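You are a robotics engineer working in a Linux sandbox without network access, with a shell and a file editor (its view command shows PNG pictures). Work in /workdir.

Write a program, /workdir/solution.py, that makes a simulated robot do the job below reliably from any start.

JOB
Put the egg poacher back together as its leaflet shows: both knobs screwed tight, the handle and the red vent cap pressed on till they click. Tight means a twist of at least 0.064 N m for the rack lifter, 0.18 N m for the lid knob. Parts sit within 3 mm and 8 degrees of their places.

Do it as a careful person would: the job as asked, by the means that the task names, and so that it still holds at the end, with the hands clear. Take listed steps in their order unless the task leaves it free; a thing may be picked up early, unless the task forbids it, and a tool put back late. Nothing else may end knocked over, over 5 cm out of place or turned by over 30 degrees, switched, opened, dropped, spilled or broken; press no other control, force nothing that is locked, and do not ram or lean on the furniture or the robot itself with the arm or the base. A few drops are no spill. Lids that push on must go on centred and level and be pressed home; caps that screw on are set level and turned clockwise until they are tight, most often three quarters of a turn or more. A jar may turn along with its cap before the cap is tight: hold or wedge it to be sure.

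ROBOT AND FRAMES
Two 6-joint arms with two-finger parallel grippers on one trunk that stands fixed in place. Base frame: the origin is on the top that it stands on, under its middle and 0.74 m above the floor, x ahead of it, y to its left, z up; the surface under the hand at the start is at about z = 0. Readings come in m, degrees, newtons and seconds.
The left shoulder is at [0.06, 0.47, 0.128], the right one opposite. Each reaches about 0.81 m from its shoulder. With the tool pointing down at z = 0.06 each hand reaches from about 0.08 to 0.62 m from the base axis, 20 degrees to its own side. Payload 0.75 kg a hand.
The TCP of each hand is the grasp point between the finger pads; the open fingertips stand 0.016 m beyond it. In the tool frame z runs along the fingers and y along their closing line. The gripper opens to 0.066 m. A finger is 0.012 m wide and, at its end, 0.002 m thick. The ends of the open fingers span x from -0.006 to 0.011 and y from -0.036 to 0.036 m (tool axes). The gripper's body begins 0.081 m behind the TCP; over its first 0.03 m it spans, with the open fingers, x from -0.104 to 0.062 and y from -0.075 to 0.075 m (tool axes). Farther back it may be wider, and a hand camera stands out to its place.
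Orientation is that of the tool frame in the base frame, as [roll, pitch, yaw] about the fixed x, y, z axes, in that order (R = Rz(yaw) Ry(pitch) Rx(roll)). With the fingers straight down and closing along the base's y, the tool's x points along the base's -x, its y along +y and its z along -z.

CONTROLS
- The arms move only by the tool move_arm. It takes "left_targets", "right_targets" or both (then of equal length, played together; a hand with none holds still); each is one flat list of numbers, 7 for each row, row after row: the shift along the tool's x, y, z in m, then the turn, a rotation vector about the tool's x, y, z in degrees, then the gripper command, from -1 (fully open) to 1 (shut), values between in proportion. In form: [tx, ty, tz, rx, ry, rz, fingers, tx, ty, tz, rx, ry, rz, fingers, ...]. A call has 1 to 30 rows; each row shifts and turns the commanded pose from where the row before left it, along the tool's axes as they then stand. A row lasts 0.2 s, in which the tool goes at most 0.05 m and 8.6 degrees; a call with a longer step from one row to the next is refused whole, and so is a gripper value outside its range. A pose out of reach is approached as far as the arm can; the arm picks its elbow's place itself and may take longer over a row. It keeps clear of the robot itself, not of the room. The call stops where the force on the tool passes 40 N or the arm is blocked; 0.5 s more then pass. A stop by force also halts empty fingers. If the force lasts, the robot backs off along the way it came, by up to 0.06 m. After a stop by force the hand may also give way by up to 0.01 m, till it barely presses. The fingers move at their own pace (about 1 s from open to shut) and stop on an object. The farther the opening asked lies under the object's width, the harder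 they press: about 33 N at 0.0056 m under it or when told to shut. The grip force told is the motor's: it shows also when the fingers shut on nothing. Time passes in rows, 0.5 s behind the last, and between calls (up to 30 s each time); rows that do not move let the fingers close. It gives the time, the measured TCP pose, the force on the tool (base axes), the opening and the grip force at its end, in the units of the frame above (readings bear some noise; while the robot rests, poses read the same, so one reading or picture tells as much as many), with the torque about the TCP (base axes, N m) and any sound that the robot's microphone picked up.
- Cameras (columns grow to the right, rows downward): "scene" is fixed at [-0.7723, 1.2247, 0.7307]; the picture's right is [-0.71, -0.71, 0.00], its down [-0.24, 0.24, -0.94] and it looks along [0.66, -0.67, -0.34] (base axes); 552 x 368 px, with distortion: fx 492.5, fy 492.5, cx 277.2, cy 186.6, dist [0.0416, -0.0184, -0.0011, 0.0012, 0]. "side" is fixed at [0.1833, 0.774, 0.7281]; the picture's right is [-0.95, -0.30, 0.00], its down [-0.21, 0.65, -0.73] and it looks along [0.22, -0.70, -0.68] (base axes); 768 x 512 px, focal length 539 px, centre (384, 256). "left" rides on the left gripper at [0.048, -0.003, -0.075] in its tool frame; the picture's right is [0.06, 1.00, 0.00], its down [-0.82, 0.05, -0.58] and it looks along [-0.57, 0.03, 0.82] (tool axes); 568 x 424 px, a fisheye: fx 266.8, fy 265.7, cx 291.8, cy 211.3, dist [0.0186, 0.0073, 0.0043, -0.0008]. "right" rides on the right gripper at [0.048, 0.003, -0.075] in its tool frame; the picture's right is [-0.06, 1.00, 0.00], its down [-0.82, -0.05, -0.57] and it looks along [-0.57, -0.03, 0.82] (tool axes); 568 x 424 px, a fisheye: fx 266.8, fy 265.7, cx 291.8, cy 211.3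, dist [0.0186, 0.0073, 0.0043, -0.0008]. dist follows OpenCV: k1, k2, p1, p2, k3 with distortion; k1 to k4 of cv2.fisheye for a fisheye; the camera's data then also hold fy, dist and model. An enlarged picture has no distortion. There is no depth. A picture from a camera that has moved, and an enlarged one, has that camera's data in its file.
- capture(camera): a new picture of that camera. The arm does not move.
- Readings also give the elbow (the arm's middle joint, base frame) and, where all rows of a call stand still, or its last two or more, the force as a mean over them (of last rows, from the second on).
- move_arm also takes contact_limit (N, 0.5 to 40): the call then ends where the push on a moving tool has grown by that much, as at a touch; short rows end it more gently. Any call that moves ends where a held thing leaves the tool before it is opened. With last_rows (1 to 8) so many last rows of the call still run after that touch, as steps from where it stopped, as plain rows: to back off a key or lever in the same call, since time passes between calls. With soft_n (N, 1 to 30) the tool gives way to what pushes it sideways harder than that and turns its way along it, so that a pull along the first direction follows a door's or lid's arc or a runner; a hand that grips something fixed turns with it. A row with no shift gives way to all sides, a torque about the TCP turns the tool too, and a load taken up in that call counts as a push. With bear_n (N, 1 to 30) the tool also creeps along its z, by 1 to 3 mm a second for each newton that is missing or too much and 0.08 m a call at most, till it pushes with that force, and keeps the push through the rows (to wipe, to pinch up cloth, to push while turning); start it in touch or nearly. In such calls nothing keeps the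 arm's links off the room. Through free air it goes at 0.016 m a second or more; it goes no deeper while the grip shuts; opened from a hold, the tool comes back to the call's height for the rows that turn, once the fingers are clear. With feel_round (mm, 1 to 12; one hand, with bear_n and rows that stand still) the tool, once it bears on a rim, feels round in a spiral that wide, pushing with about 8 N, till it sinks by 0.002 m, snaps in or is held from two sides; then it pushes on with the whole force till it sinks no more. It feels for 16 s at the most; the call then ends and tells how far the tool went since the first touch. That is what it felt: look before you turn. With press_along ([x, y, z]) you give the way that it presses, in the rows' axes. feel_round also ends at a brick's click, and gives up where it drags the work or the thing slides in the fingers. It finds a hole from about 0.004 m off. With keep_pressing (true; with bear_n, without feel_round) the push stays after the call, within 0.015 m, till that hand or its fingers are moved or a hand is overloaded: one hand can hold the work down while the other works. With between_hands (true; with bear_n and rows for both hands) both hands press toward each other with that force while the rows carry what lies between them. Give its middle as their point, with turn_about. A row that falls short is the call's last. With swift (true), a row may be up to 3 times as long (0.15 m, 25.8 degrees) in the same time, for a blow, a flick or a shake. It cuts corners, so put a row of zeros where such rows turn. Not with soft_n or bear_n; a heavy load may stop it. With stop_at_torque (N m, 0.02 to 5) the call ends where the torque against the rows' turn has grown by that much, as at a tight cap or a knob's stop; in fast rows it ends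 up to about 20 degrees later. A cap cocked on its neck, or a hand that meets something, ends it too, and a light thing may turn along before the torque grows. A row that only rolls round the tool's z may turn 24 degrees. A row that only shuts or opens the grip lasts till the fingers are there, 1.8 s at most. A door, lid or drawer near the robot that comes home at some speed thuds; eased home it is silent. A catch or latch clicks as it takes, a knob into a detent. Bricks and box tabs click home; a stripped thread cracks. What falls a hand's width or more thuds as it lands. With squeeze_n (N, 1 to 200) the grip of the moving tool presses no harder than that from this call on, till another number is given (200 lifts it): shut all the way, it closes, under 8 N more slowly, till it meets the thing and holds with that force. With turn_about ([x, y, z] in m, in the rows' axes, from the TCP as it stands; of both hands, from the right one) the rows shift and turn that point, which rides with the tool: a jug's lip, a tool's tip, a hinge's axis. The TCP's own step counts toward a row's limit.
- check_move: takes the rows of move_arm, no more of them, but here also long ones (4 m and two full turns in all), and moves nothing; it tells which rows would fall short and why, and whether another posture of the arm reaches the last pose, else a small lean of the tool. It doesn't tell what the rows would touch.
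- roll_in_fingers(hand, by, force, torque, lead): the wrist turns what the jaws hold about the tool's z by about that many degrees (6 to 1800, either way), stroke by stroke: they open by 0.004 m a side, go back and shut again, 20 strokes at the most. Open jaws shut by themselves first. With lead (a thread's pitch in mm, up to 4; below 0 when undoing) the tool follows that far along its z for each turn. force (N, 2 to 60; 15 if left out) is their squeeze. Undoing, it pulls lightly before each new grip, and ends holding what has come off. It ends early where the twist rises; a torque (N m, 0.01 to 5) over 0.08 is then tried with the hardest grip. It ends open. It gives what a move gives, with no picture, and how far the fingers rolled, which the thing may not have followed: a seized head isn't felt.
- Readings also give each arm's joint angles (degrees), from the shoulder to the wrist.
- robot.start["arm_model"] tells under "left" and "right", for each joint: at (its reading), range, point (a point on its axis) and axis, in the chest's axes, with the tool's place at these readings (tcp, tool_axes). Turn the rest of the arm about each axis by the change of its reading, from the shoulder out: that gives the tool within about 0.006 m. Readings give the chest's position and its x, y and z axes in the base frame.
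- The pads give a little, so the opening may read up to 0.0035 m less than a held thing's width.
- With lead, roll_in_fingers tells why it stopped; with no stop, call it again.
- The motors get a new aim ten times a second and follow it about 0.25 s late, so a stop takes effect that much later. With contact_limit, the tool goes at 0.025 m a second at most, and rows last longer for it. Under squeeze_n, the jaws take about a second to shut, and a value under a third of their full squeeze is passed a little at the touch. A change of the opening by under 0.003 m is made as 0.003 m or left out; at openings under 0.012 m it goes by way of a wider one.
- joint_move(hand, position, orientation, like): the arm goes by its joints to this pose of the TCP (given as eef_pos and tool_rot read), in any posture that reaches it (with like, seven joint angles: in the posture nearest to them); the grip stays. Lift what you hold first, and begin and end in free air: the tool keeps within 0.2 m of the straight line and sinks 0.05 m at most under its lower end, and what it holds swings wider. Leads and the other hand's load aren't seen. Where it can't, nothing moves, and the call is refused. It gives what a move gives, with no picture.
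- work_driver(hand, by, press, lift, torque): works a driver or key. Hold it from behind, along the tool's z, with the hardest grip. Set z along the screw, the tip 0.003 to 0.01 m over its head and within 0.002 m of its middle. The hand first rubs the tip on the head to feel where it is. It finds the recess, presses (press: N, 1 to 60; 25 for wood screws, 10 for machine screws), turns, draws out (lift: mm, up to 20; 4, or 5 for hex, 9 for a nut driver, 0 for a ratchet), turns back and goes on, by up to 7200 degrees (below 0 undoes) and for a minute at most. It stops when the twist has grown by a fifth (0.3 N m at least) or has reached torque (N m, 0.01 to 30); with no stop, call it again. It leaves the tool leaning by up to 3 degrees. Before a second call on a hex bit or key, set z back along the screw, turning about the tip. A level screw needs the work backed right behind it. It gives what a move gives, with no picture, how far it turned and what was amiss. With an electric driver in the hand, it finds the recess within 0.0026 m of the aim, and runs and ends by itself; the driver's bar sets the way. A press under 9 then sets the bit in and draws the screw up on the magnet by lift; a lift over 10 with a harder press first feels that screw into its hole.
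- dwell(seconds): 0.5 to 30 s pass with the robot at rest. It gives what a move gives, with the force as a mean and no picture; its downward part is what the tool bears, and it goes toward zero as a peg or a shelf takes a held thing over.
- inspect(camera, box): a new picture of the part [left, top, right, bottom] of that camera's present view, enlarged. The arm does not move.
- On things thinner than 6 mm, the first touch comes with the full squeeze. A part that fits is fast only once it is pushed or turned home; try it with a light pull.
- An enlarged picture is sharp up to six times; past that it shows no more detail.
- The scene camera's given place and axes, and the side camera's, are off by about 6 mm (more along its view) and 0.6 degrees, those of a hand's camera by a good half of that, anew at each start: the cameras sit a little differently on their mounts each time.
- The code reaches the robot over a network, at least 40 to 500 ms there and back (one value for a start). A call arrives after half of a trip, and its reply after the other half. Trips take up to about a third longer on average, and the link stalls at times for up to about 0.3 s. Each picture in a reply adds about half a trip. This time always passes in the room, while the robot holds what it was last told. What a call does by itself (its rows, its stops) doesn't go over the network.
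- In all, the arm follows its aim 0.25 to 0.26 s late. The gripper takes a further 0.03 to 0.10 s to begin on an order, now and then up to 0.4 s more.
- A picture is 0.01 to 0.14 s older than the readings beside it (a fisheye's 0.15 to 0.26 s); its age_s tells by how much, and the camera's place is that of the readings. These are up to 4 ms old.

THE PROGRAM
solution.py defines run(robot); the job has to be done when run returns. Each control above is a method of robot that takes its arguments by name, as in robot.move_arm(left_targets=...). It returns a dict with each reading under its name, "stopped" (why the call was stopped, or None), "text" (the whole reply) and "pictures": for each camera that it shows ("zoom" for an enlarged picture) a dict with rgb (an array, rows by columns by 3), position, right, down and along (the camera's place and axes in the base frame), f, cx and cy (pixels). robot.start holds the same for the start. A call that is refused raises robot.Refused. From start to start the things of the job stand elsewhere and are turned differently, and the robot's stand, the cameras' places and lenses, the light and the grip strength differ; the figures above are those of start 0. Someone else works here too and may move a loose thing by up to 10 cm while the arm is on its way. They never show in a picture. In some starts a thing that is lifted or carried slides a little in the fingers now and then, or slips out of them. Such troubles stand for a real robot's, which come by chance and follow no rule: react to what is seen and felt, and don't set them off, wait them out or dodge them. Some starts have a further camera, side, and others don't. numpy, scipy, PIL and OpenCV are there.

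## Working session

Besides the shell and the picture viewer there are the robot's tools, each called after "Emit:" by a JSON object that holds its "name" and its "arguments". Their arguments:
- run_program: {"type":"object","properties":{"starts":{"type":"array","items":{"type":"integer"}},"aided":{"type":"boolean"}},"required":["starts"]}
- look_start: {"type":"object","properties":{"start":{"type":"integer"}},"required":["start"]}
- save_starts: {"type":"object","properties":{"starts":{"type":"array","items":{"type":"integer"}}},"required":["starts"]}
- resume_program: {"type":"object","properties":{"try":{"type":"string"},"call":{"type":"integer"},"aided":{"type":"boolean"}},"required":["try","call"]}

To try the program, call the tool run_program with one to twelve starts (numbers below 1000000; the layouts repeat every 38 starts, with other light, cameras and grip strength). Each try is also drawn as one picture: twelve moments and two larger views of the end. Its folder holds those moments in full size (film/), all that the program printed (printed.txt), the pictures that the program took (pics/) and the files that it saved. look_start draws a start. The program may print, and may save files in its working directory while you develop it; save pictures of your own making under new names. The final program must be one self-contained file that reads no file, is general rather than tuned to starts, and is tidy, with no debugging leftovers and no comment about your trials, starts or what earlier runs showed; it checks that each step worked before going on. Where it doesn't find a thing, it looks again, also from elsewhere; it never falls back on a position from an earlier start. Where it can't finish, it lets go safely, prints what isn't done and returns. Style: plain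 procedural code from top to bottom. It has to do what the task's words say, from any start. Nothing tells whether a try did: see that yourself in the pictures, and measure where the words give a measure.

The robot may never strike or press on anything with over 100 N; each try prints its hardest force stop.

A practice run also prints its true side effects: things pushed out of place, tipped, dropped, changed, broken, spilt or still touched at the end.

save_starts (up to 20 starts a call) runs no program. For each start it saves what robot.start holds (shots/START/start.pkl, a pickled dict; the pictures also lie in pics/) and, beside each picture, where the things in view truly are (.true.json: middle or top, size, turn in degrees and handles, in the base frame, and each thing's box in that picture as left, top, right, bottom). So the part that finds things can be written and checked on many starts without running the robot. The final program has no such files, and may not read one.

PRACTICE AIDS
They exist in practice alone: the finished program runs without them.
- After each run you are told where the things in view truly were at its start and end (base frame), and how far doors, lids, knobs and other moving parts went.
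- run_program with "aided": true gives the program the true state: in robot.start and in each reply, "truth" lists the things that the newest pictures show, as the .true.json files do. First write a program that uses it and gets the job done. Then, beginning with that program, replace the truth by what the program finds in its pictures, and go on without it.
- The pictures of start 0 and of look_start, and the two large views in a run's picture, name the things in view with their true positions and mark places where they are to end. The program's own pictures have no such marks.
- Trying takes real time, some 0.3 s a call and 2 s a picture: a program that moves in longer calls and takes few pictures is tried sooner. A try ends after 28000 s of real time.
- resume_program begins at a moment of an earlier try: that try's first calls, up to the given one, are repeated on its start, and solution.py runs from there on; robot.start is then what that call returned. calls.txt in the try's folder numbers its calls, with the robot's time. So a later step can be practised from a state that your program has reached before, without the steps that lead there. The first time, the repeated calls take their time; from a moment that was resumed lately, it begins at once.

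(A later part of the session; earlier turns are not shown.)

```bash
cd /workdir
sed -n '/STEP 6/,$p' runs/033_start3/log.txt | grep -v "sink" | cut -c1-190 | head -30; echo ......; sed -n '/STEP 3/,$p' runs/033_start8/log.txt | cut -c1-190 | head -48
```

```text
[830] === STEP 6 the vent cap
[845] #87 exam cap True 0.98 key None [0.1 0.8 1. ] -> [327.6 464.4   0.5] tilt[-0.  0.] yaw0.2 true[-3  0  1] t0
[845] MAKE WAY cap True
[859] #89 exam guard True 0.94 key None [0.1 0.3 1. ] -> [104.6 -78.6   0.7] tilt[-0. -0.] yaw0.7 true[ 1 -2 -1] t0
[859] PICK guard right cost 0.4 w0.044 [106.3 -75.5  17.5] tilt[-0. -0.] yaw60.7v => [ 143.  -103.2   16.8] tilt[0. 0.] yaw30.0v
[867] #90 refit guard 0.83 [-0.   0.4 -0.1] -> [104.6 -78.2   0.6] tilt[ 0. -0.] yaw60.7
[881] #91 held guard 0.95 [-0.3  0.   0.4] [ 0.  -0.2  0. ] w 0.0398 true[ 1 -2  0] t0
[887] #92 held guard 0.96 [0. 0. 0.] [-0. -0. -0.] w 0.0398 true[ 1 -2  0] t0
[911] #94 exam cap True 0.95 key None [-0.1 -0.3  0.2] -> [327.6 464.2   0.6] tilt[-0. -0.] yaw0.1 true[-3  0  0] t0
[911] MAKE WAY cap True
[925] #96 exam guard True 0.96 key None [-0.2 -0.5  0.2] -> [ 140.  -106.     0.7] tilt[ 0. -0.] yaw30.3 true[ 1 -2 -1] t0
[925] PICK guard right cost 0.5 w0.044 [ 143.  -104.2   17.5] tilt[ 0. -0.] yaw30.3v => [ 143.  -103.2   16.8] tilt[0. 0.] yaw30.0v
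[932] #97 refit guard 0.85 [ 0.1  0.9 -0.4] -> [ 140.1 -105.     0.4] tilt[-0. -0.] yaw30.3
[946] #98 held guard 0.93 [-0.3  0.  -0.4] [-0.1 -0.5 -0. ] w 0.0396 true[ 1 -2  0] t0
[950] #99 held guard 0.92 [0. 0. 0.] [-0.  0. -0.] w 0.0396 true[ 1 -2  0] t1
[973] #101 exam cap True 0.99 key None [ 0.2 -0.  -0.1] -> [327.8 464.2   0.5] tilt[-0.  0.] yaw1.1 true[-3  0  1] t0
[973] MAKE WAY cap True
[988] #103 exam guard True 0.95 key None [-0.1 -0.7  0. ] -> [ 140.1 -105.7    1. ] tilt[ 0. -0.] yaw29.5 true[ 1 -1 -1] t0
[988] PICK guard right cost 0.5 w0.044 [ 143.2 -103.9   17.8] tilt[ 0. -0.] yaw29.5v => [ 143.  -103.2   16.8] tilt[0. 0.] yaw30.0v
[994] #104 refit guard 0.84 [ 0.2  0.8 -0.3] -> [ 140.3 -104.9    0.7] tilt[ 0. -0.] yaw29.5
[1009] #105 held guard 0.94 [0.3 0.  0.3] [ 0.2 -0.5 -0.1] w 0.0396 true[ 2 -2 -1] t0
[1012] #106 held guard 0.94 [0. 0. 0.] [-0.  0.  0.] w 0.0396 true[ 1 -3  0] t1
[1037] #108 exam cap True 0.99 key None [-0.1 -0.3 -0.5] -> [327.7 463.9  -0. ] tilt[0. 0.] yaw0.6 true[-3  0  1] t0
[1037] MAKE WAY cap True
[1051] #110 exam guard True 0.93 key None [-0.2 -0.5  0.7] -> [ 140.  -106.     1.1] tilt[-0.  0.] yaw29.8 true[ 1 -2 -1] t0
[1051] PICK guard right cost 0.5 w0.044 [ 143.  -104.2   17.9] tilt[-0.  0.] yaw29.8v => [ 143.  -103.2   16.8] tilt[0. 0.] yaw30.0v
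[1058] #111 refit guard 0.84 [ 0.1  0.6 -0.7] -> [ 140.1 -105.3    0.4] tilt[-0. -0.] yaw29.8
[1072] #112 held guard 0.96 [0. 0. 0.] [-0. -0.  0.] w 0.0395 true[ 1 -2  0] t0
[1076] #113 held guard 0.95 [0. 0. 0.] [-0. -0.  0.] w 0.0395 true[ 1 -2  0] t0
[1100] #115 exam cap True 0.92 key None [0.  0.3 0.7] -> [327.7 464.2   0.7] tilt[-0. -0.] yaw1.1 true[-3  0  0] t0
......
[304] === STEP 3 the cups
[319] #27 exam cup True 0.56 key 0.81 [-0.2  0.   0.6] -> [116.1  88.2  -1.7] tilt[ 0.  -0.1] yaw125.9 true[3 0 2] t0
[319] PICK cup left cost 9.6 w0.006 [118.4  54.1  36.9] tilt[11.8 11.3] yaw-172.9v => [401.4 -28.5  63.5] tilt[-10.2 -13.1] yaw15.3v
[326] #28 refit cup 0.90 [-1.   0.6 -0.8] -> [115.2  88.8  -2.5] tilt[ 0.  -0.2] yaw125.9
[335]   sink True [0.6 0.2 1.6] 36:4 24:4 12:4 6:5 4:4 1:4 -2:3
[340] #29 held cup 0.73 [-0.8  1.7  0.1] [-3.4  1.2 -0.9] w 0.006 true[ 4 -1  3] t4
[352] #30 held cup 0.76 [-0.   0.2 -0.4] [-0.5  0.3  0.2] w 0.006 true[ 2 -3  1] t1
[353] #31 refit rack 0.76 [-0.6  0.8 -0.3] -> [373.1 -25.3  42. ] tilt[ 0.1 -0.2] yaw179.2
[361]   sink True [-0.2 -1.2  2.6] 8:5 2:0 -3:3
[362] #32 held cup 0.80 [ 0.3  0.2 -0.6] [-0.3 -0.1 -0.4] w 0.006 true[ 2 -3  0] t1
[372]   sink True [ 0.1  0.5 -1.1] 24:4 14:4 6:4 4:9 2:4 1:6 1:5
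[381] #33 refit rack 0.28 [0. 0. 0.] -> [373.1 -25.3  42. ] tilt[ 0.1 -0.2] yaw179.2
[381] #34 refit cup 0.79 [-1.4  5.9  0.6] -> [406.6 -55.2  25.2] tilt[-0.1 -0.6] yaw-45.1
[381] TROUBLE the cup does not sit right [400.8 -31.3 100. ] tilt[-13.2 -15.1] yaw14.2v F[4.1, -6.5, -4.4] T[0.08, 0.01, 0.02] w0.066 
[399] #37 exam pan True 0.88 key 0.71 [-3.2  3.6  0.8] -> [370.6 -21.8  14.3] tilt[-0.  -0.1] yaw-90.0 true[  2 -17  -2] t0
[410] #39 exam cup True 0.87 key 0.9 [-1.  -0.5  0.9] -> [405.6 -55.8  26. ] tilt[-0. -0.] yaw-38.1 true[ 2 -2 -1] t0
[410] MAKE WAY cup True
[421] #41 exam knob True 0.92 key None [-0.1  0.4  1.2] -> [ 489.2 -126.7   13.8] tilt[0. 0.] yaw-2.7 true[ 1 -3 -1] t0
[421] PICK knob right cost 0.6 w0.037 [ 489.4 -123.2   44.8] tilt[0. 0.] yaw87.3v => [ 471.7 -162.    43. ] tilt[0. 0.] yaw60.0v
[429] #42 refit knob 0.74 [-0.4 -0.1 -0.3] -> [ 488.8 -126.8   13.5] tilt[0. 0.] yaw87.4
[439]   sink True [1.2 0.3 0.6] 34:3 24:3 15:5 7:4 -1:0
[445] #43 held knob 0.85 [0. 0. 0.] [ 0. -0.  0.] w 0.0363 true[ 0 -3 -2] t1
[450] #44 held knob 0.94 [0. 0. 0.] [ 0. -0.  0.] w 0.0363 true[ 0 -3 -1] t0
[456]   sink True [ 0.5  0.3 -1.2] 24:2 17:2 13:3 5:1 3:-1 1:1
[473] #46 exam cup True 0.88 key 0.91 [-0.1  0.1 -0.1] -> [405.5 -55.7  26. ] tilt[-0.1  0. ] yaw-38.2 true[ 3 -2  0] t0
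[473] MAKE WAY cup True
[484] #48 exam knob True 0.92 key None [-0.  -0.   0.2] -> [ 469.6 -165.1   13.4] tilt[-0. -0.] yaw59.9 true[ 0 -3 -1] t0
[484] PICK knob right cost 0.1 w0.037 [ 471.4 -162.1   44.4] tilt[-0. -0.] yaw59.9v => [ 471.7 -162.    43. ] tilt[0. 0.] yaw60.0v
[492] #49 refit knob 0.76 [-0.1  0.8 -0.6] -> [ 469.5 -164.3   12.8] tilt[-0.  0.] yaw59.9
[501]   sink True [0.8 1.2 3.2] 35:4 24:4 12:4 7:4 4:5 2:4 -3:4
[507] #50 held knob 0.90 [0. 0. 0.] [ 0. -0.  0.] w 0.0363 true[ 1 -4  0] t0
[510] #51 held knob 0.90 [0. 0. 0.] [ 0. -0.  0.] w 0.0363 true[ 0 -4  0] t0
[519]   sink True [ 0.2  0.1 -0.1] 23:0 13:-1 11:1 10:2 9:2 5:1 2:1 2:3 0:3
[536] #53 exam cup True 0.88 key 0.91 [ 0.2  0.3 -0.3] -> [405.7 -55.5  25.7] tilt[-0.  -0.1] yaw-38.2 true[ 2 -3  0] t0
[536] MAKE WAY cup True
[548] #55 exam knob True 0.93 key None [-0.7 -0.2  1.6] -> [ 469.6 -164.9   13.6] tilt[-0. -0.] yaw60.2 true[ 0 -3 -1] t0
[548] PICK knob right cost 0.1 w0.037 [ 471.4 -161.9   44.6] tilt[-0. -0.] yaw60.2v => [ 471.7 -162.    43. ] tilt[0. 0.] yaw60.0v
[555] #56 refit knob 0.73 [-0.2  0.7 -0.6] -> [ 469.5 -164.3   13. ] tilt[ 0. -0.] yaw60.3
[564]   sink True [ 2.   0.4 -0.3] 37:4 25:5 13:4 4:1 0:-1
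[570] #57 held knob 0.89 [0. 0. 0.] [ 0.  0. -0.] w 0.0363 true[ 1 -3 -1] t0
[573] #58 held knob 0.89 [0. 0. 0.] [ 0.  0. -0.] w 0.0363 true[ 1 -4  0] t0
[580]   sink True [ 0.8 -0.1 -0.8] 24:0 16:1 14:2 9:0 6:3 1:-2
[596] #60 exam cup True 0.85 key 0.91 [-0.1  0.1  0.1] -> [405.6 -55.4  25.8] tilt[-0. -0.] yaw-38.3 true[ 2 -3  0] t0
[596] MAKE WAY cup True
[608] #62 exam knob True 0.93 key None [-0.7 -0.8  1. ] -> [ 468.8 -165.4   13.8] tilt[-0. -0.] yaw59.7 true[ 0 -3 -1] t0
[608] PICK knob right cost 0.1 w0.037 [ 470.6 -162.4   44.8] tilt[-0. -0.] yaw59.7v => [ 471.7 -162.    43. ] tilt[0. 0.] yaw60.0v
[615] #63 refit knob 0.69 [-0.1  0.4 -0.5] -> [ 468.6 -165.1   13.3] tilt[ 0. -0.] yaw59.7
[626]   sink True [-0.1  0.4  1.2] 36:4 24:4 12:4 5:3 3:5 1:5 -1:4
```

```bash
cd /workdir && ls && wc -l src/*.py
```

```text
build.sh
core.py
dev.py
devlog.py
lib0.py
mont.py
old
pics
plot.py
py
runs
shots
show.sh
solution.py
src
start0
sub.py
tmp
vis0.py
  153 src/10_head.py
  139 src/20_motion.py
  197 src/25_shapes.py
  254 src/30_vision.py
   87 src/40_calib.py
  206 src/45_find.py
  157 src/50_plan.py
  228 src/60_handle.py
  360 src/70_steps.py
 1781 total
```

```bash
cd /workdir && cat src/10_head.py src/20_motion.py src/25_shapes.py
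```

```text
"""Assembles the egg poacher in the order of its leaflet.

Lengths are in m and angles in radians.  A pose is a 4 x 4 matrix.  The arms' readings are
corrected by a calibration made at the start, so all poses here are true base-frame poses.
"""
from functools import cache
from types import SimpleNamespace

import cv2
import numpy as np
from scipy.spatial.transform import Rotation

MM = 0.001
DEG = np.pi / 180
HANDS = ("right", "left")
SHOULDER = {"left": np.array([0.06, 0.47, 0.128]), "right": np.array([0.06, -0.47, 0.128])}
UPPER_ARM, FOREARM, WRIST_TO_TCP = 0.30585, 0.3, 0.1998
FULL_OPENING = 0.066
TIP = 0.016                     # the fingertips lie this far beyond the TCP

state = SimpleNamespace()


class Trouble(Exception):
    """A step did not work; the message says what was found."""


# ---------------------------------------------------------------- poses and kinematics

def shift(x, y=0.0, z=0.0):
    pose = np.eye(4)
    pose[:3, 3] = x if np.ndim(x) else (x, y, z)
    return pose


def turn(x, y=0.0, z=0.0):
    """The pose of a rotation vector."""
    pose = np.eye(4)
    pose[:3, :3] = cv2.Rodrigues(np.array(x if np.ndim(x) else (x, y, z), float))[0]
    return pose


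def spin(angle):
    return turn(0, 0, angle)


def inverse(pose):
    return np.linalg.inv(pose)


def place_of(pose):
    return pose[:3, 3].copy()


def apply(pose, points):
    return np.asarray(points) @ pose[:3, :3].T + pose[:3, 3]


def rotation_vector(pose):
    return Rotation.from_matrix(pose[:3, :3]).as_rotvec()


def wrap(angle, period=2 * np.pi):
    return (angle + period / 2) % period - period / 2


def bearing(vector):
    return np.arctan2(vector[1], vector[0])


def heading(angle):
    return np.array([np.cos(angle), np.sin(angle), 0.0])


def norm(vector):
    return np.linalg.norm(vector, axis=-1)


def first(items):
    return items[0]


def tilt_onto(axis):
    """The rotation vector that takes +z to this unit vector by the shortest way."""
    side = np.array([-axis[1], axis[0], 0.0])
    if norm(side) < 1e-9:
        return np.array([0.0, 0.0 if axis[2] > 0 else np.pi, 0.0])
    return side / norm(side) * np.arctan2(norm(side), axis[2])


def tilt_of(pose):
    return norm(tilt_onto(pose[:3, 2]))


def yaw_of(pose):
    return bearing((turn(-tilt_onto(pose[:3, 2])) @ pose)[:3, 0])


def levelled(pose):
    return shift(place_of(pose)) @ spin(yaw_of(pose))


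UP = np.array([0.0, 0.0, 1.0])
LEVEL = 1 - UP
DOWN = turn(0, np.pi, 0)


def tool_at(place, yaw, lean=0.0):
    """Fingers down, the camera looking toward yaw; lean swings the fingertips that way."""
    return shift(place) @ spin(yaw) @ turn(0, -lean, 0) @ DOWN


def forward(hand, q):
    return (shift(SHOULDER[hand]) @ spin(q[0]) @ turn(0, q[1], 0) @ shift(0, 0, UPPER_ARM)
            @ turn(0, q[2], 0) @ shift(0, 0, FOREARM) @ spin(q[3]) @ turn(0, q[4], 0)
            @ spin(q[5]) @ shift(0, 0, WRIST_TO_TCP))


def wrist_from_shoulder(hand, pose):
    return place_of(pose) - WRIST_TO_TCP * pose[:3, 2] - SHOULDER[hand]


def joints_for(hand, pose):
    wrist = wrist_from_shoulder(hand, pose)
    span = np.clip(norm(wrist), 0.05, UPPER_ARM + FOREARM - 1e-5)
    lift = np.arccos((UPPER_ARM ** 2 + span ** 2 - FOREARM ** 2) / (2 * UPPER_ARM * span))
    elbow = np.arccos((span ** 2 - UPPER_ARM ** 2 - FOREARM ** 2) / (2 * UPPER_ARM * FOREARM))
    shoulder = np.arctan2(norm(wrist[:2]), wrist[2]) - lift
    rest = (spin(bearing(wrist)) @ turn(0, shoulder + elbow, 0)).T @ pose
    return np.array([bearing(wrist), shoulder, elbow, bearing(rest[:3, 2]),
                     np.arccos(np.clip(rest[2, 2], -1, 1)), np.arctan2(rest[2, 1], -rest[2, 0])])


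def with_offsets(hand, pose, offsets):
    """Where the tool gets to from this pose if each joint turns on by its offset."""
    q = joints_for(hand, pose)
    return forward(hand, q + offsets) @ inverse(forward(hand, q)) @ pose


def read_pose(reply, hand):
    pose = shift(reply[hand + "_eef_pos"])
    pose[:3, :3] = Rotation.from_euler("xyz", reply[hand + "_tool_rot"], degrees=True).as_matrix()
    return pose


def tool(hand):
    return with_offsets(hand, read_pose(state.reply, hand), state.arm[hand].offsets)


def opening(hand):
    return state.reply[hand + "_width"]


# ---------------------------------------------------------------- moving

def ask(control, **arguments):
    try:
        return getattr(state.robot, control)(**arguments)
    except state.robot.Refused as refusal:
        raise Trouble(f"a call was refused ({refusal})") from None


def note(reply):
    """Takes in new readings; they show whether the part in the fingers is still there."""
    state.reply = reply
    state.heard += str(reply.get("heard") or "")
    lost, hand = state.load, state.working
    if lost and (opening(hand) < max(state.grasp.width - 8 * MM, 1 * MM) or "left the tool" in (reply["stopped"] or "")):
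        pose = levelled(tool(hand) @ state.in_hand)
        pose[2, 3] = height_at(height_map(), place_of(pose))
        lost.pose, state.load = pose, None
        raise Trouble(f"the {lost.kind} slipped out of the fingers")


def play(hand, rows, **options):
    """Plays rows of a pose step (tool axes) and a gripper command; tells whether all of them ran."""
    rows = [[*step[:3, 3], *rotation_vector(step) / DEG, grip] for step, grip in rows]
    for start in range(0, len(rows), 30):
        flat = [float(value) for row in rows[start:start + 30] for value in row]
        note(ask("move_arm", **{hand + "_targets": flat}, **options))
        if state.reply["stopped"]:
            return False
    return True


def send(hand, steps, **options):
    return play(hand, [(step, state.arm[hand].grip) for step in steps], **options)


def polar(hand, pose):
    """A pose as bearing, distance and height from the shoulder, lean and wrist roll."""
    out = place_of(pose) - SHOULDER[hand]
    local = spin(-bearing(out)) @ pose @ DOWN
    return np.array([bearing(out), norm(out[:2]), out[2], *tilt_onto(local[:3, 2])[:2], yaw_of(local)])


def from_polar(hand, p):
    return (shift(SHOULDER[hand]) @ spin(p[0]) @ shift(p[1], 0, p[2])
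            @ turn(p[3], p[4], 0) @ spin(p[5]) @ DOWN)


def steps_to(hand, goal, pace):
    """The steps to a pose; they swing round the shoulder and never cross the wrist's stop."""
    a = polar(hand, read_pose(state.reply, hand))
    b = polar(hand, with_offsets(hand, goal, -state.arm[hand].offsets))
    d = b - a
    length = norm(np.array([d[0] * max(a[1], b[1]), d[1], d[2]]))
    angle = norm(np.array([d[3], d[4], abs(d[0] + d[5])])) + abs(d[0]) * norm(b[3:5])
    count = int(max(length / pace, angle / (7.5 * DEG))) + 1
    path = [from_polar(hand, a + d * k / count) for k in range(count + 1)]
    return [inverse(here) @ there for here, there in zip(path, path[1:])]


def move(hand, goal, within=5 * MM, pace=0.04, tries=4):
    """Goes to a pose, making up for the joints' friction till the tool is near enough."""
    for _ in range(tries):
        if not send(hand, steps_to(hand, goal, pace)):
            raise Trouble(f"the {hand} arm was stopped: {state.reply['stopped']}")
        miss = inverse(goal) @ tool(hand)
        if norm(place_of(miss)) < within and norm(rotation_vector(miss)) < 1.5 * DEG:
            break


def nudge(hand, by, rotate=(0, 0, 0), rows=1, **options):
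    """Shifts and turns the tool a little (base axes); tells whether that ran to its end."""
    axes = tool(hand)[:3, :3].T
    step = shift(axes @ by / rows) @ turn(axes @ rotate / rows)
    return send(hand, [step] * rows, **options)


def grip_for(width):
    return max(1 - 2 * width / FULL_OPENING, -1.0)


def set_fingers(hand, width):
    state.arm[hand].grip = grip_for(width)
    send(hand, [np.eye(4)] * 2)


def correction(hand, goal):
    """The shift and the turn (base axes) that the tool lacks to this pose."""
    now = tool(hand)
    return place_of(goal) - place_of(now), rotation_vector(goal @ inverse(now))


def height_over(hand, goal):
    return tool(hand)[2, 3] - goal[2, 3]


def centre_on(hand, goal, within=0.5 * MM, tries=6, up=UP):
    """Brings the tool onto the line that goes up from the goal; its height may drift."""
    for _ in range(tries):
        by, rotate = correction(hand, goal)
        aside = by - up * (by @ up)
        if norm(aside) < within and norm(rotate) < 1.2 * DEG:
            break
        nudge(hand, 0.7 * aside, 0.4 * rotate)


def sink_to(hand, goal, short=1.2 * MM, most=25, up=UP):
    """Lowers the tool to the goal in small corrected steps; tells whether it got that low."""
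    for _ in range(most):
        by, rotate = correction(hand, goal)
        left = -by @ up
        if left < short:
            return True
        step = 0.6 * (by + left * up) - np.clip(0.5 * left, 2 * MM, 0.012) * up
        if state.reply[hand + "_wrist_force"][2] > 14 or not nudge(hand, step, 0.3 * rotate, rows=2):
            break
    return False


def relax(hand, keep=0.0):
    """Takes back the push that the soft arm has stored (all but keep), so that it stays put when it lets go."""
    for _ in range(5):
        push = state.reply[hand + "_wrist_force"][2] - keep
        if push < 2.0:
            break
        nudge(hand, np.array([0, 0, min(0.65 * MM * push, 0.012)]))


def wrist_roll(hand):
    return joints_for(hand, read_pose(state.reply, hand))[5]


def roll_to(hand, angle, pace, **options):
    """Rolls the wrist alone; clockwise from above is toward larger angles."""
    way = angle - wrist_roll(hand)
    count = int(abs(way) / pace) + 1
    return send(hand, [spin(way / count)] * count, **options)


# ---------------------------------------------------------------- what things look like (in mm)

DARK = -np.ones(3) / np.sqrt(3)
REDDISH = np.array([1.0, -1.0, 0.0])
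TEAL = np.array([-1.0, 0.5, 0.5])
ANY_YAW = np.arange(24) * 15 * DEG


def round_solid(*rings, sides=36, at=(0, 0)):
    """The convex solid round circles given as (radius, height)."""
    angle = np.arange(sides) * 2 * np.pi / sides
    return MM * np.vstack([np.c_[at[0] + r * np.cos(angle), at[1] + r * np.sin(angle),
                                 np.full(sides, z)] for r, z in rings])


def box_solid(xs, ys, zs):
    return MM * np.array([(x, y, z) for x in xs for y in ys for z in zs], float)


def rounded_box(x, y, z, radius):
    corners = []
    for up in np.linspace(0, np.pi / 2, 4):
        for side in np.linspace(0, np.pi / 2, 4):
            a, b, c = radius * (1 - np.r_[np.cos(up) * heading(side)[:2], np.sin(up)])
            corners.append(box_solid((a - x, x - a), (b - y, y - b), (c, z - c)))
    return np.vstack(corners)


def circle(radius, height, count, at=(0, 0), facing=1):
    """An edge as points and tangents, and whether it shows from above (1), below (-1) or as an outline (0)."""
    angle = np.arange(count) * 2 * np.pi / count
    return (round_solid((radius, height), sides=count, at=at),
            np.c_[-np.sin(angle), np.cos(angle), np.zeros(count)], facing)


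def polyline(corners, spacing, facing=1):
    points, tangents = [], []
    for a, b in zip(np.array(corners[:-1], float), np.array(corners[1:], float)):
        count = max(1, round(norm(b - a) / spacing))
        points += [a + (b - a) * (k + 0.5) / count for k in range(count)]
        tangents += [(b - a) / norm(b - a)] * count
    return MM * np.array(points), np.array(tangents), facing


def make_shape(solids=(), lines=(), tint=None, spacing=1.0, faint=0.12, rough=0.0):
    """Convex solids that give the outline, further edges, and the colour inside the outline."""
    return SimpleNamespace(solids=solids, lines=lines, tint=tint, spacing=spacing * MM, faint=faint, rough=rough * MM)


def finger_solids(width):
    tip = [(9.0, -0.1, 16), (9.0, 1.6, 16), (-1.2, -0.1, 16), (-1.2, 1.6, 16),
           (19.7, 27, -40), (19.7, 0, -40), (-23, 0, -40), (-23, 27, -40)]
    root = box_solid((-45, 21), (6, 70), (-62, -27))
    return [(solid + [0, width / 2, 0]) * [1, side, 1]
            for solid in (MM * np.array(tip), root) for side in (1, -1)]


def fingertip_shape(width):
    corners = np.array([(13.9, 13.3, -10), (8.95, 1.53, 16), (8.95, -0.13, 16), (-1.15, -0.13, 16),
                        (-10.25, 2.44, -10)]) + [0, width / MM / 2, 0]
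    return make_shape(lines=[polyline(corners[::-side] * [1, side, 1], 0.5, 0) for side in (1, -1)], tint=DARK)


BOARD_TOP = 0.012
BOARD = make_shape([box_solid((-175, 175), (-440, 440), (0, 12))], tint=REDDISH, spacing=8, faint=0.06)
HOLES = [(35.35 * a, 35.35 * b) for a, b in ((1, 1), (-1, 1), (-1, -1), (1, -1))]

# A part's frame has its origin at its foot, on its axis.
SHAPES = {
    "pan": make_shape(lines=[circle(98, 58, 200), circle(95, 58, 200)]),
    "rack": make_shape([round_solid((3, 8), (3, 18), (2.1, 19))], [circle(92.8, 8, 200)], spacing=0.5),
    "lid": make_shape([round_solid((3, 23), (3, 39), (2.1, 40))],
                      [circle(99.1, 9, 200), circle(88.1, 11, 200)], spacing=0.5),
    "cup": make_shape([round_solid((21, 0), (29, 25.7), sides=48), round_solid((34.6, 25.7), (34.6, 27), sides=60)],
                      [circle(28.3, 27, 100)], TEAL, 1.5),
    "handle": make_shape([rounded_box(74.4, 11.8, 17.6, 3.8)], tint=DARK, spacing=1.5),
    "lifter": make_shape([round_solid((6.9, 0), (6.9, 12)), round_solid((10.4, 12), (10.4, 22), (9, 24.3))],
                         tint=DARK, spacing=0.7, rough=0.9),
    "knob": make_shape([round_solid((10.5, 0), (10.5, 11)),
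                        round_solid((10.5, 11), (18.6, 16.6), (18.6, 25.8), (15.7, 29.3))], tint=DARK, rough=1.5),
    "guard": make_shape([round_solid((22, 0), (22, 8), sides=60)], [circle(3.6, 8, 24)], DARK),
    "cap": make_shape([round_solid((7.45, 0.7), (7.45, 13.9))], [circle(3.2, 0.7, 30, facing=-1)], REDDISH, 0.4),
}

# What shows how a part is turned about its axis.
KEYS = {
    "pan": make_shape([box_solid((110, 126), (-2.5, 2.5), (36, 48))],
                      [polyline([(101, -12, 35.6), (131, -12, 35.6), (131, 12, 35.6), (101, 12, 35.6)], 0.7)]),
    "rack": make_shape(lines=[circle(30.6, 8, 80, at) for at in HOLES]),
    "lid": make_shape([round_solid((3, 24.6), (3, 31), (2, 32.5), at=(0, 46))], [circle(6, 24.6, 50, (0, 46))],
                      spacing=0.5),
    "cup": make_shape([box_solid((30.6, 33.5), (-7, 7), (27, 43))]),
    "handle": make_shape(lines=[polyline([(x, y, 17.6) for x, y in ((-69, -3), (-52, -3), (-52, 3), (-69, 3), (-69, -3))], 0.7),
                                circle(3.8, 17.6, 34, (61.6, 0))]),
}
KEY_YAWS = {"pan": np.arange(0, 360, 2.5), "rack": np.arange(0, 90, 5), "lid": np.arange(0, 360, 4),
            "cup": np.arange(0, 360, 8), "handle": np.array([0, 180])}

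# The room that a part takes, as convex solids.
BULK = {kind: [*shape.solids, *KEYS.get(kind, make_shape()).solids] for kind, shape in SHAPES.items()}
BULK["pan"] += [round_solid((96, 0), (96, 2)), box_solid((98, 131), (-12, 12), (30, 36))]
BULK["pan"] += [apply(spin(yaw), box_solid((95, 98), (-13, 13), (0, 58))) for yaw in ANY_YAW]
BULK["rack"] += [round_solid((93, 0), (93, 8))]
BULK["lid"] += [round_solid((r, 0), (r, z)) for r, z in ((99, 11), (80, 16), (65, 20), (50, 22))]
POINTS = {kind: np.vstack(solids) for kind, solids in BULK.items()}
MIDDLE = {kind: np.array([0, 0, points[:, 2].max() / 2]) for kind, points in POINTS.items()}
RADIUS = {kind: norm(points - MIDDLE[kind]).max() for kind, points in POINTS.items()}
STEEL = ("pan", "lid", "rack")
ROUND = ("lifter", "knob", "guard", "cap")


# ---------------------------------------------------------------- the things on the table

CELL = 0.002
CORNER = np.array([-0.15, -0.65])


def make_thing(kind, pose):
    """A part; its base is the part that it has been fitted to."""
    return SimpleNamespace(kind=kind, pose=pose, base=None)


def among(thing, things):
    return any(thing is other for other in things)


def the(kind):
    return next(thing for thing in state.things if thing.kind == kind)


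def loose(kind=None):
    return [thing for thing in state.things
            if thing.base is None and thing.kind != "pan" and kind in (None, thing.kind)]


def fitted_to(base):
    return [thing for thing in state.things if thing.base is base]


def is_covered(thing):
    """Whether a part is under the lid."""
    return thing.base is not None and thing.base.kind == "rack" and the("lid").base is not None


def middle_of(thing):
    return apply(thing.pose, MIDDLE[thing.kind])


def carry(thing, change):
    thing.pose = change @ thing.pose
    for other in fitted_to(thing):
        carry(other, change)


def set_pose(thing, pose):
    """Notes where a part is now; what is fitted to it goes along, and a part in or on the pan shifts the pan."""
    if thing.base and thing.kind != "handle":
        carry(the("pan"), shift((place_of(pose) - place_of(thing.pose)) * LEVEL))
    carry(thing, pose @ inverse(thing.pose))


def cells_of(points):
    return (np.asarray(points)[..., :2] - CORNER) / CELL


def height_map(without=(), margin=0.0, extra=()):
    """How high the board, the robot's feet, the leaflets and the parts stand, widened by the margin."""
    heights = np.zeros((650, 450), np.float32)
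    solids = [apply(thing.pose, solid) for thing in [*state.things, *extra]
              if not among(thing, [*without, state.load]) for solid in BULK[thing.kind]]
    solids += [round_solid((42, 100)), round_solid((20, 900)), apply(state.board, BOARD.solids[0])]
    solids += [round_solid((95, 60), at=place[:2] / MM) for place in SHOULDER.values()]
    solids += [apply(state.board, box_solid((x, 500), (-500, 500), (2 * (x - 185),))) for x in range(200, 320, 10)]
    for solid in sorted(solids, key=lambda solid: solid[:, 2].max()):
        border = cv2.convexHull(np.round(cells_of(solid)).astype(np.int32))
        cv2.fillConvexPoly(heights, border, float(solid[:, 2].max()))
    return cv2.dilate(heights, disc(margin / CELL))


def disc(radius):
    size = 2 * round(radius) + 1
    return cv2.getStructuringElement(cv2.MORPH_ELLIPSE, (size, size))


def height_at(heights, points):
    u, v = np.moveaxis(np.round(cells_of(points)).astype(int), -1, 0)
    return heights[np.clip(v, 0, heights.shape[0] - 1), np.clip(u, 0, heights.shape[1] - 1)]


def in_sight(heights, eye, points):
    """Which points nothing hides from this eye."""
    way = (eye - points) / norm(eye - points)[:, None]
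    steps = MM * np.r_[4:40:3, 40:120:5][:, None]
    ray = points[:, None] + steps * way[:, None]
    return (ray[..., 2] > height_at(heights, ray) - 1.5 * MM).all(1)
```

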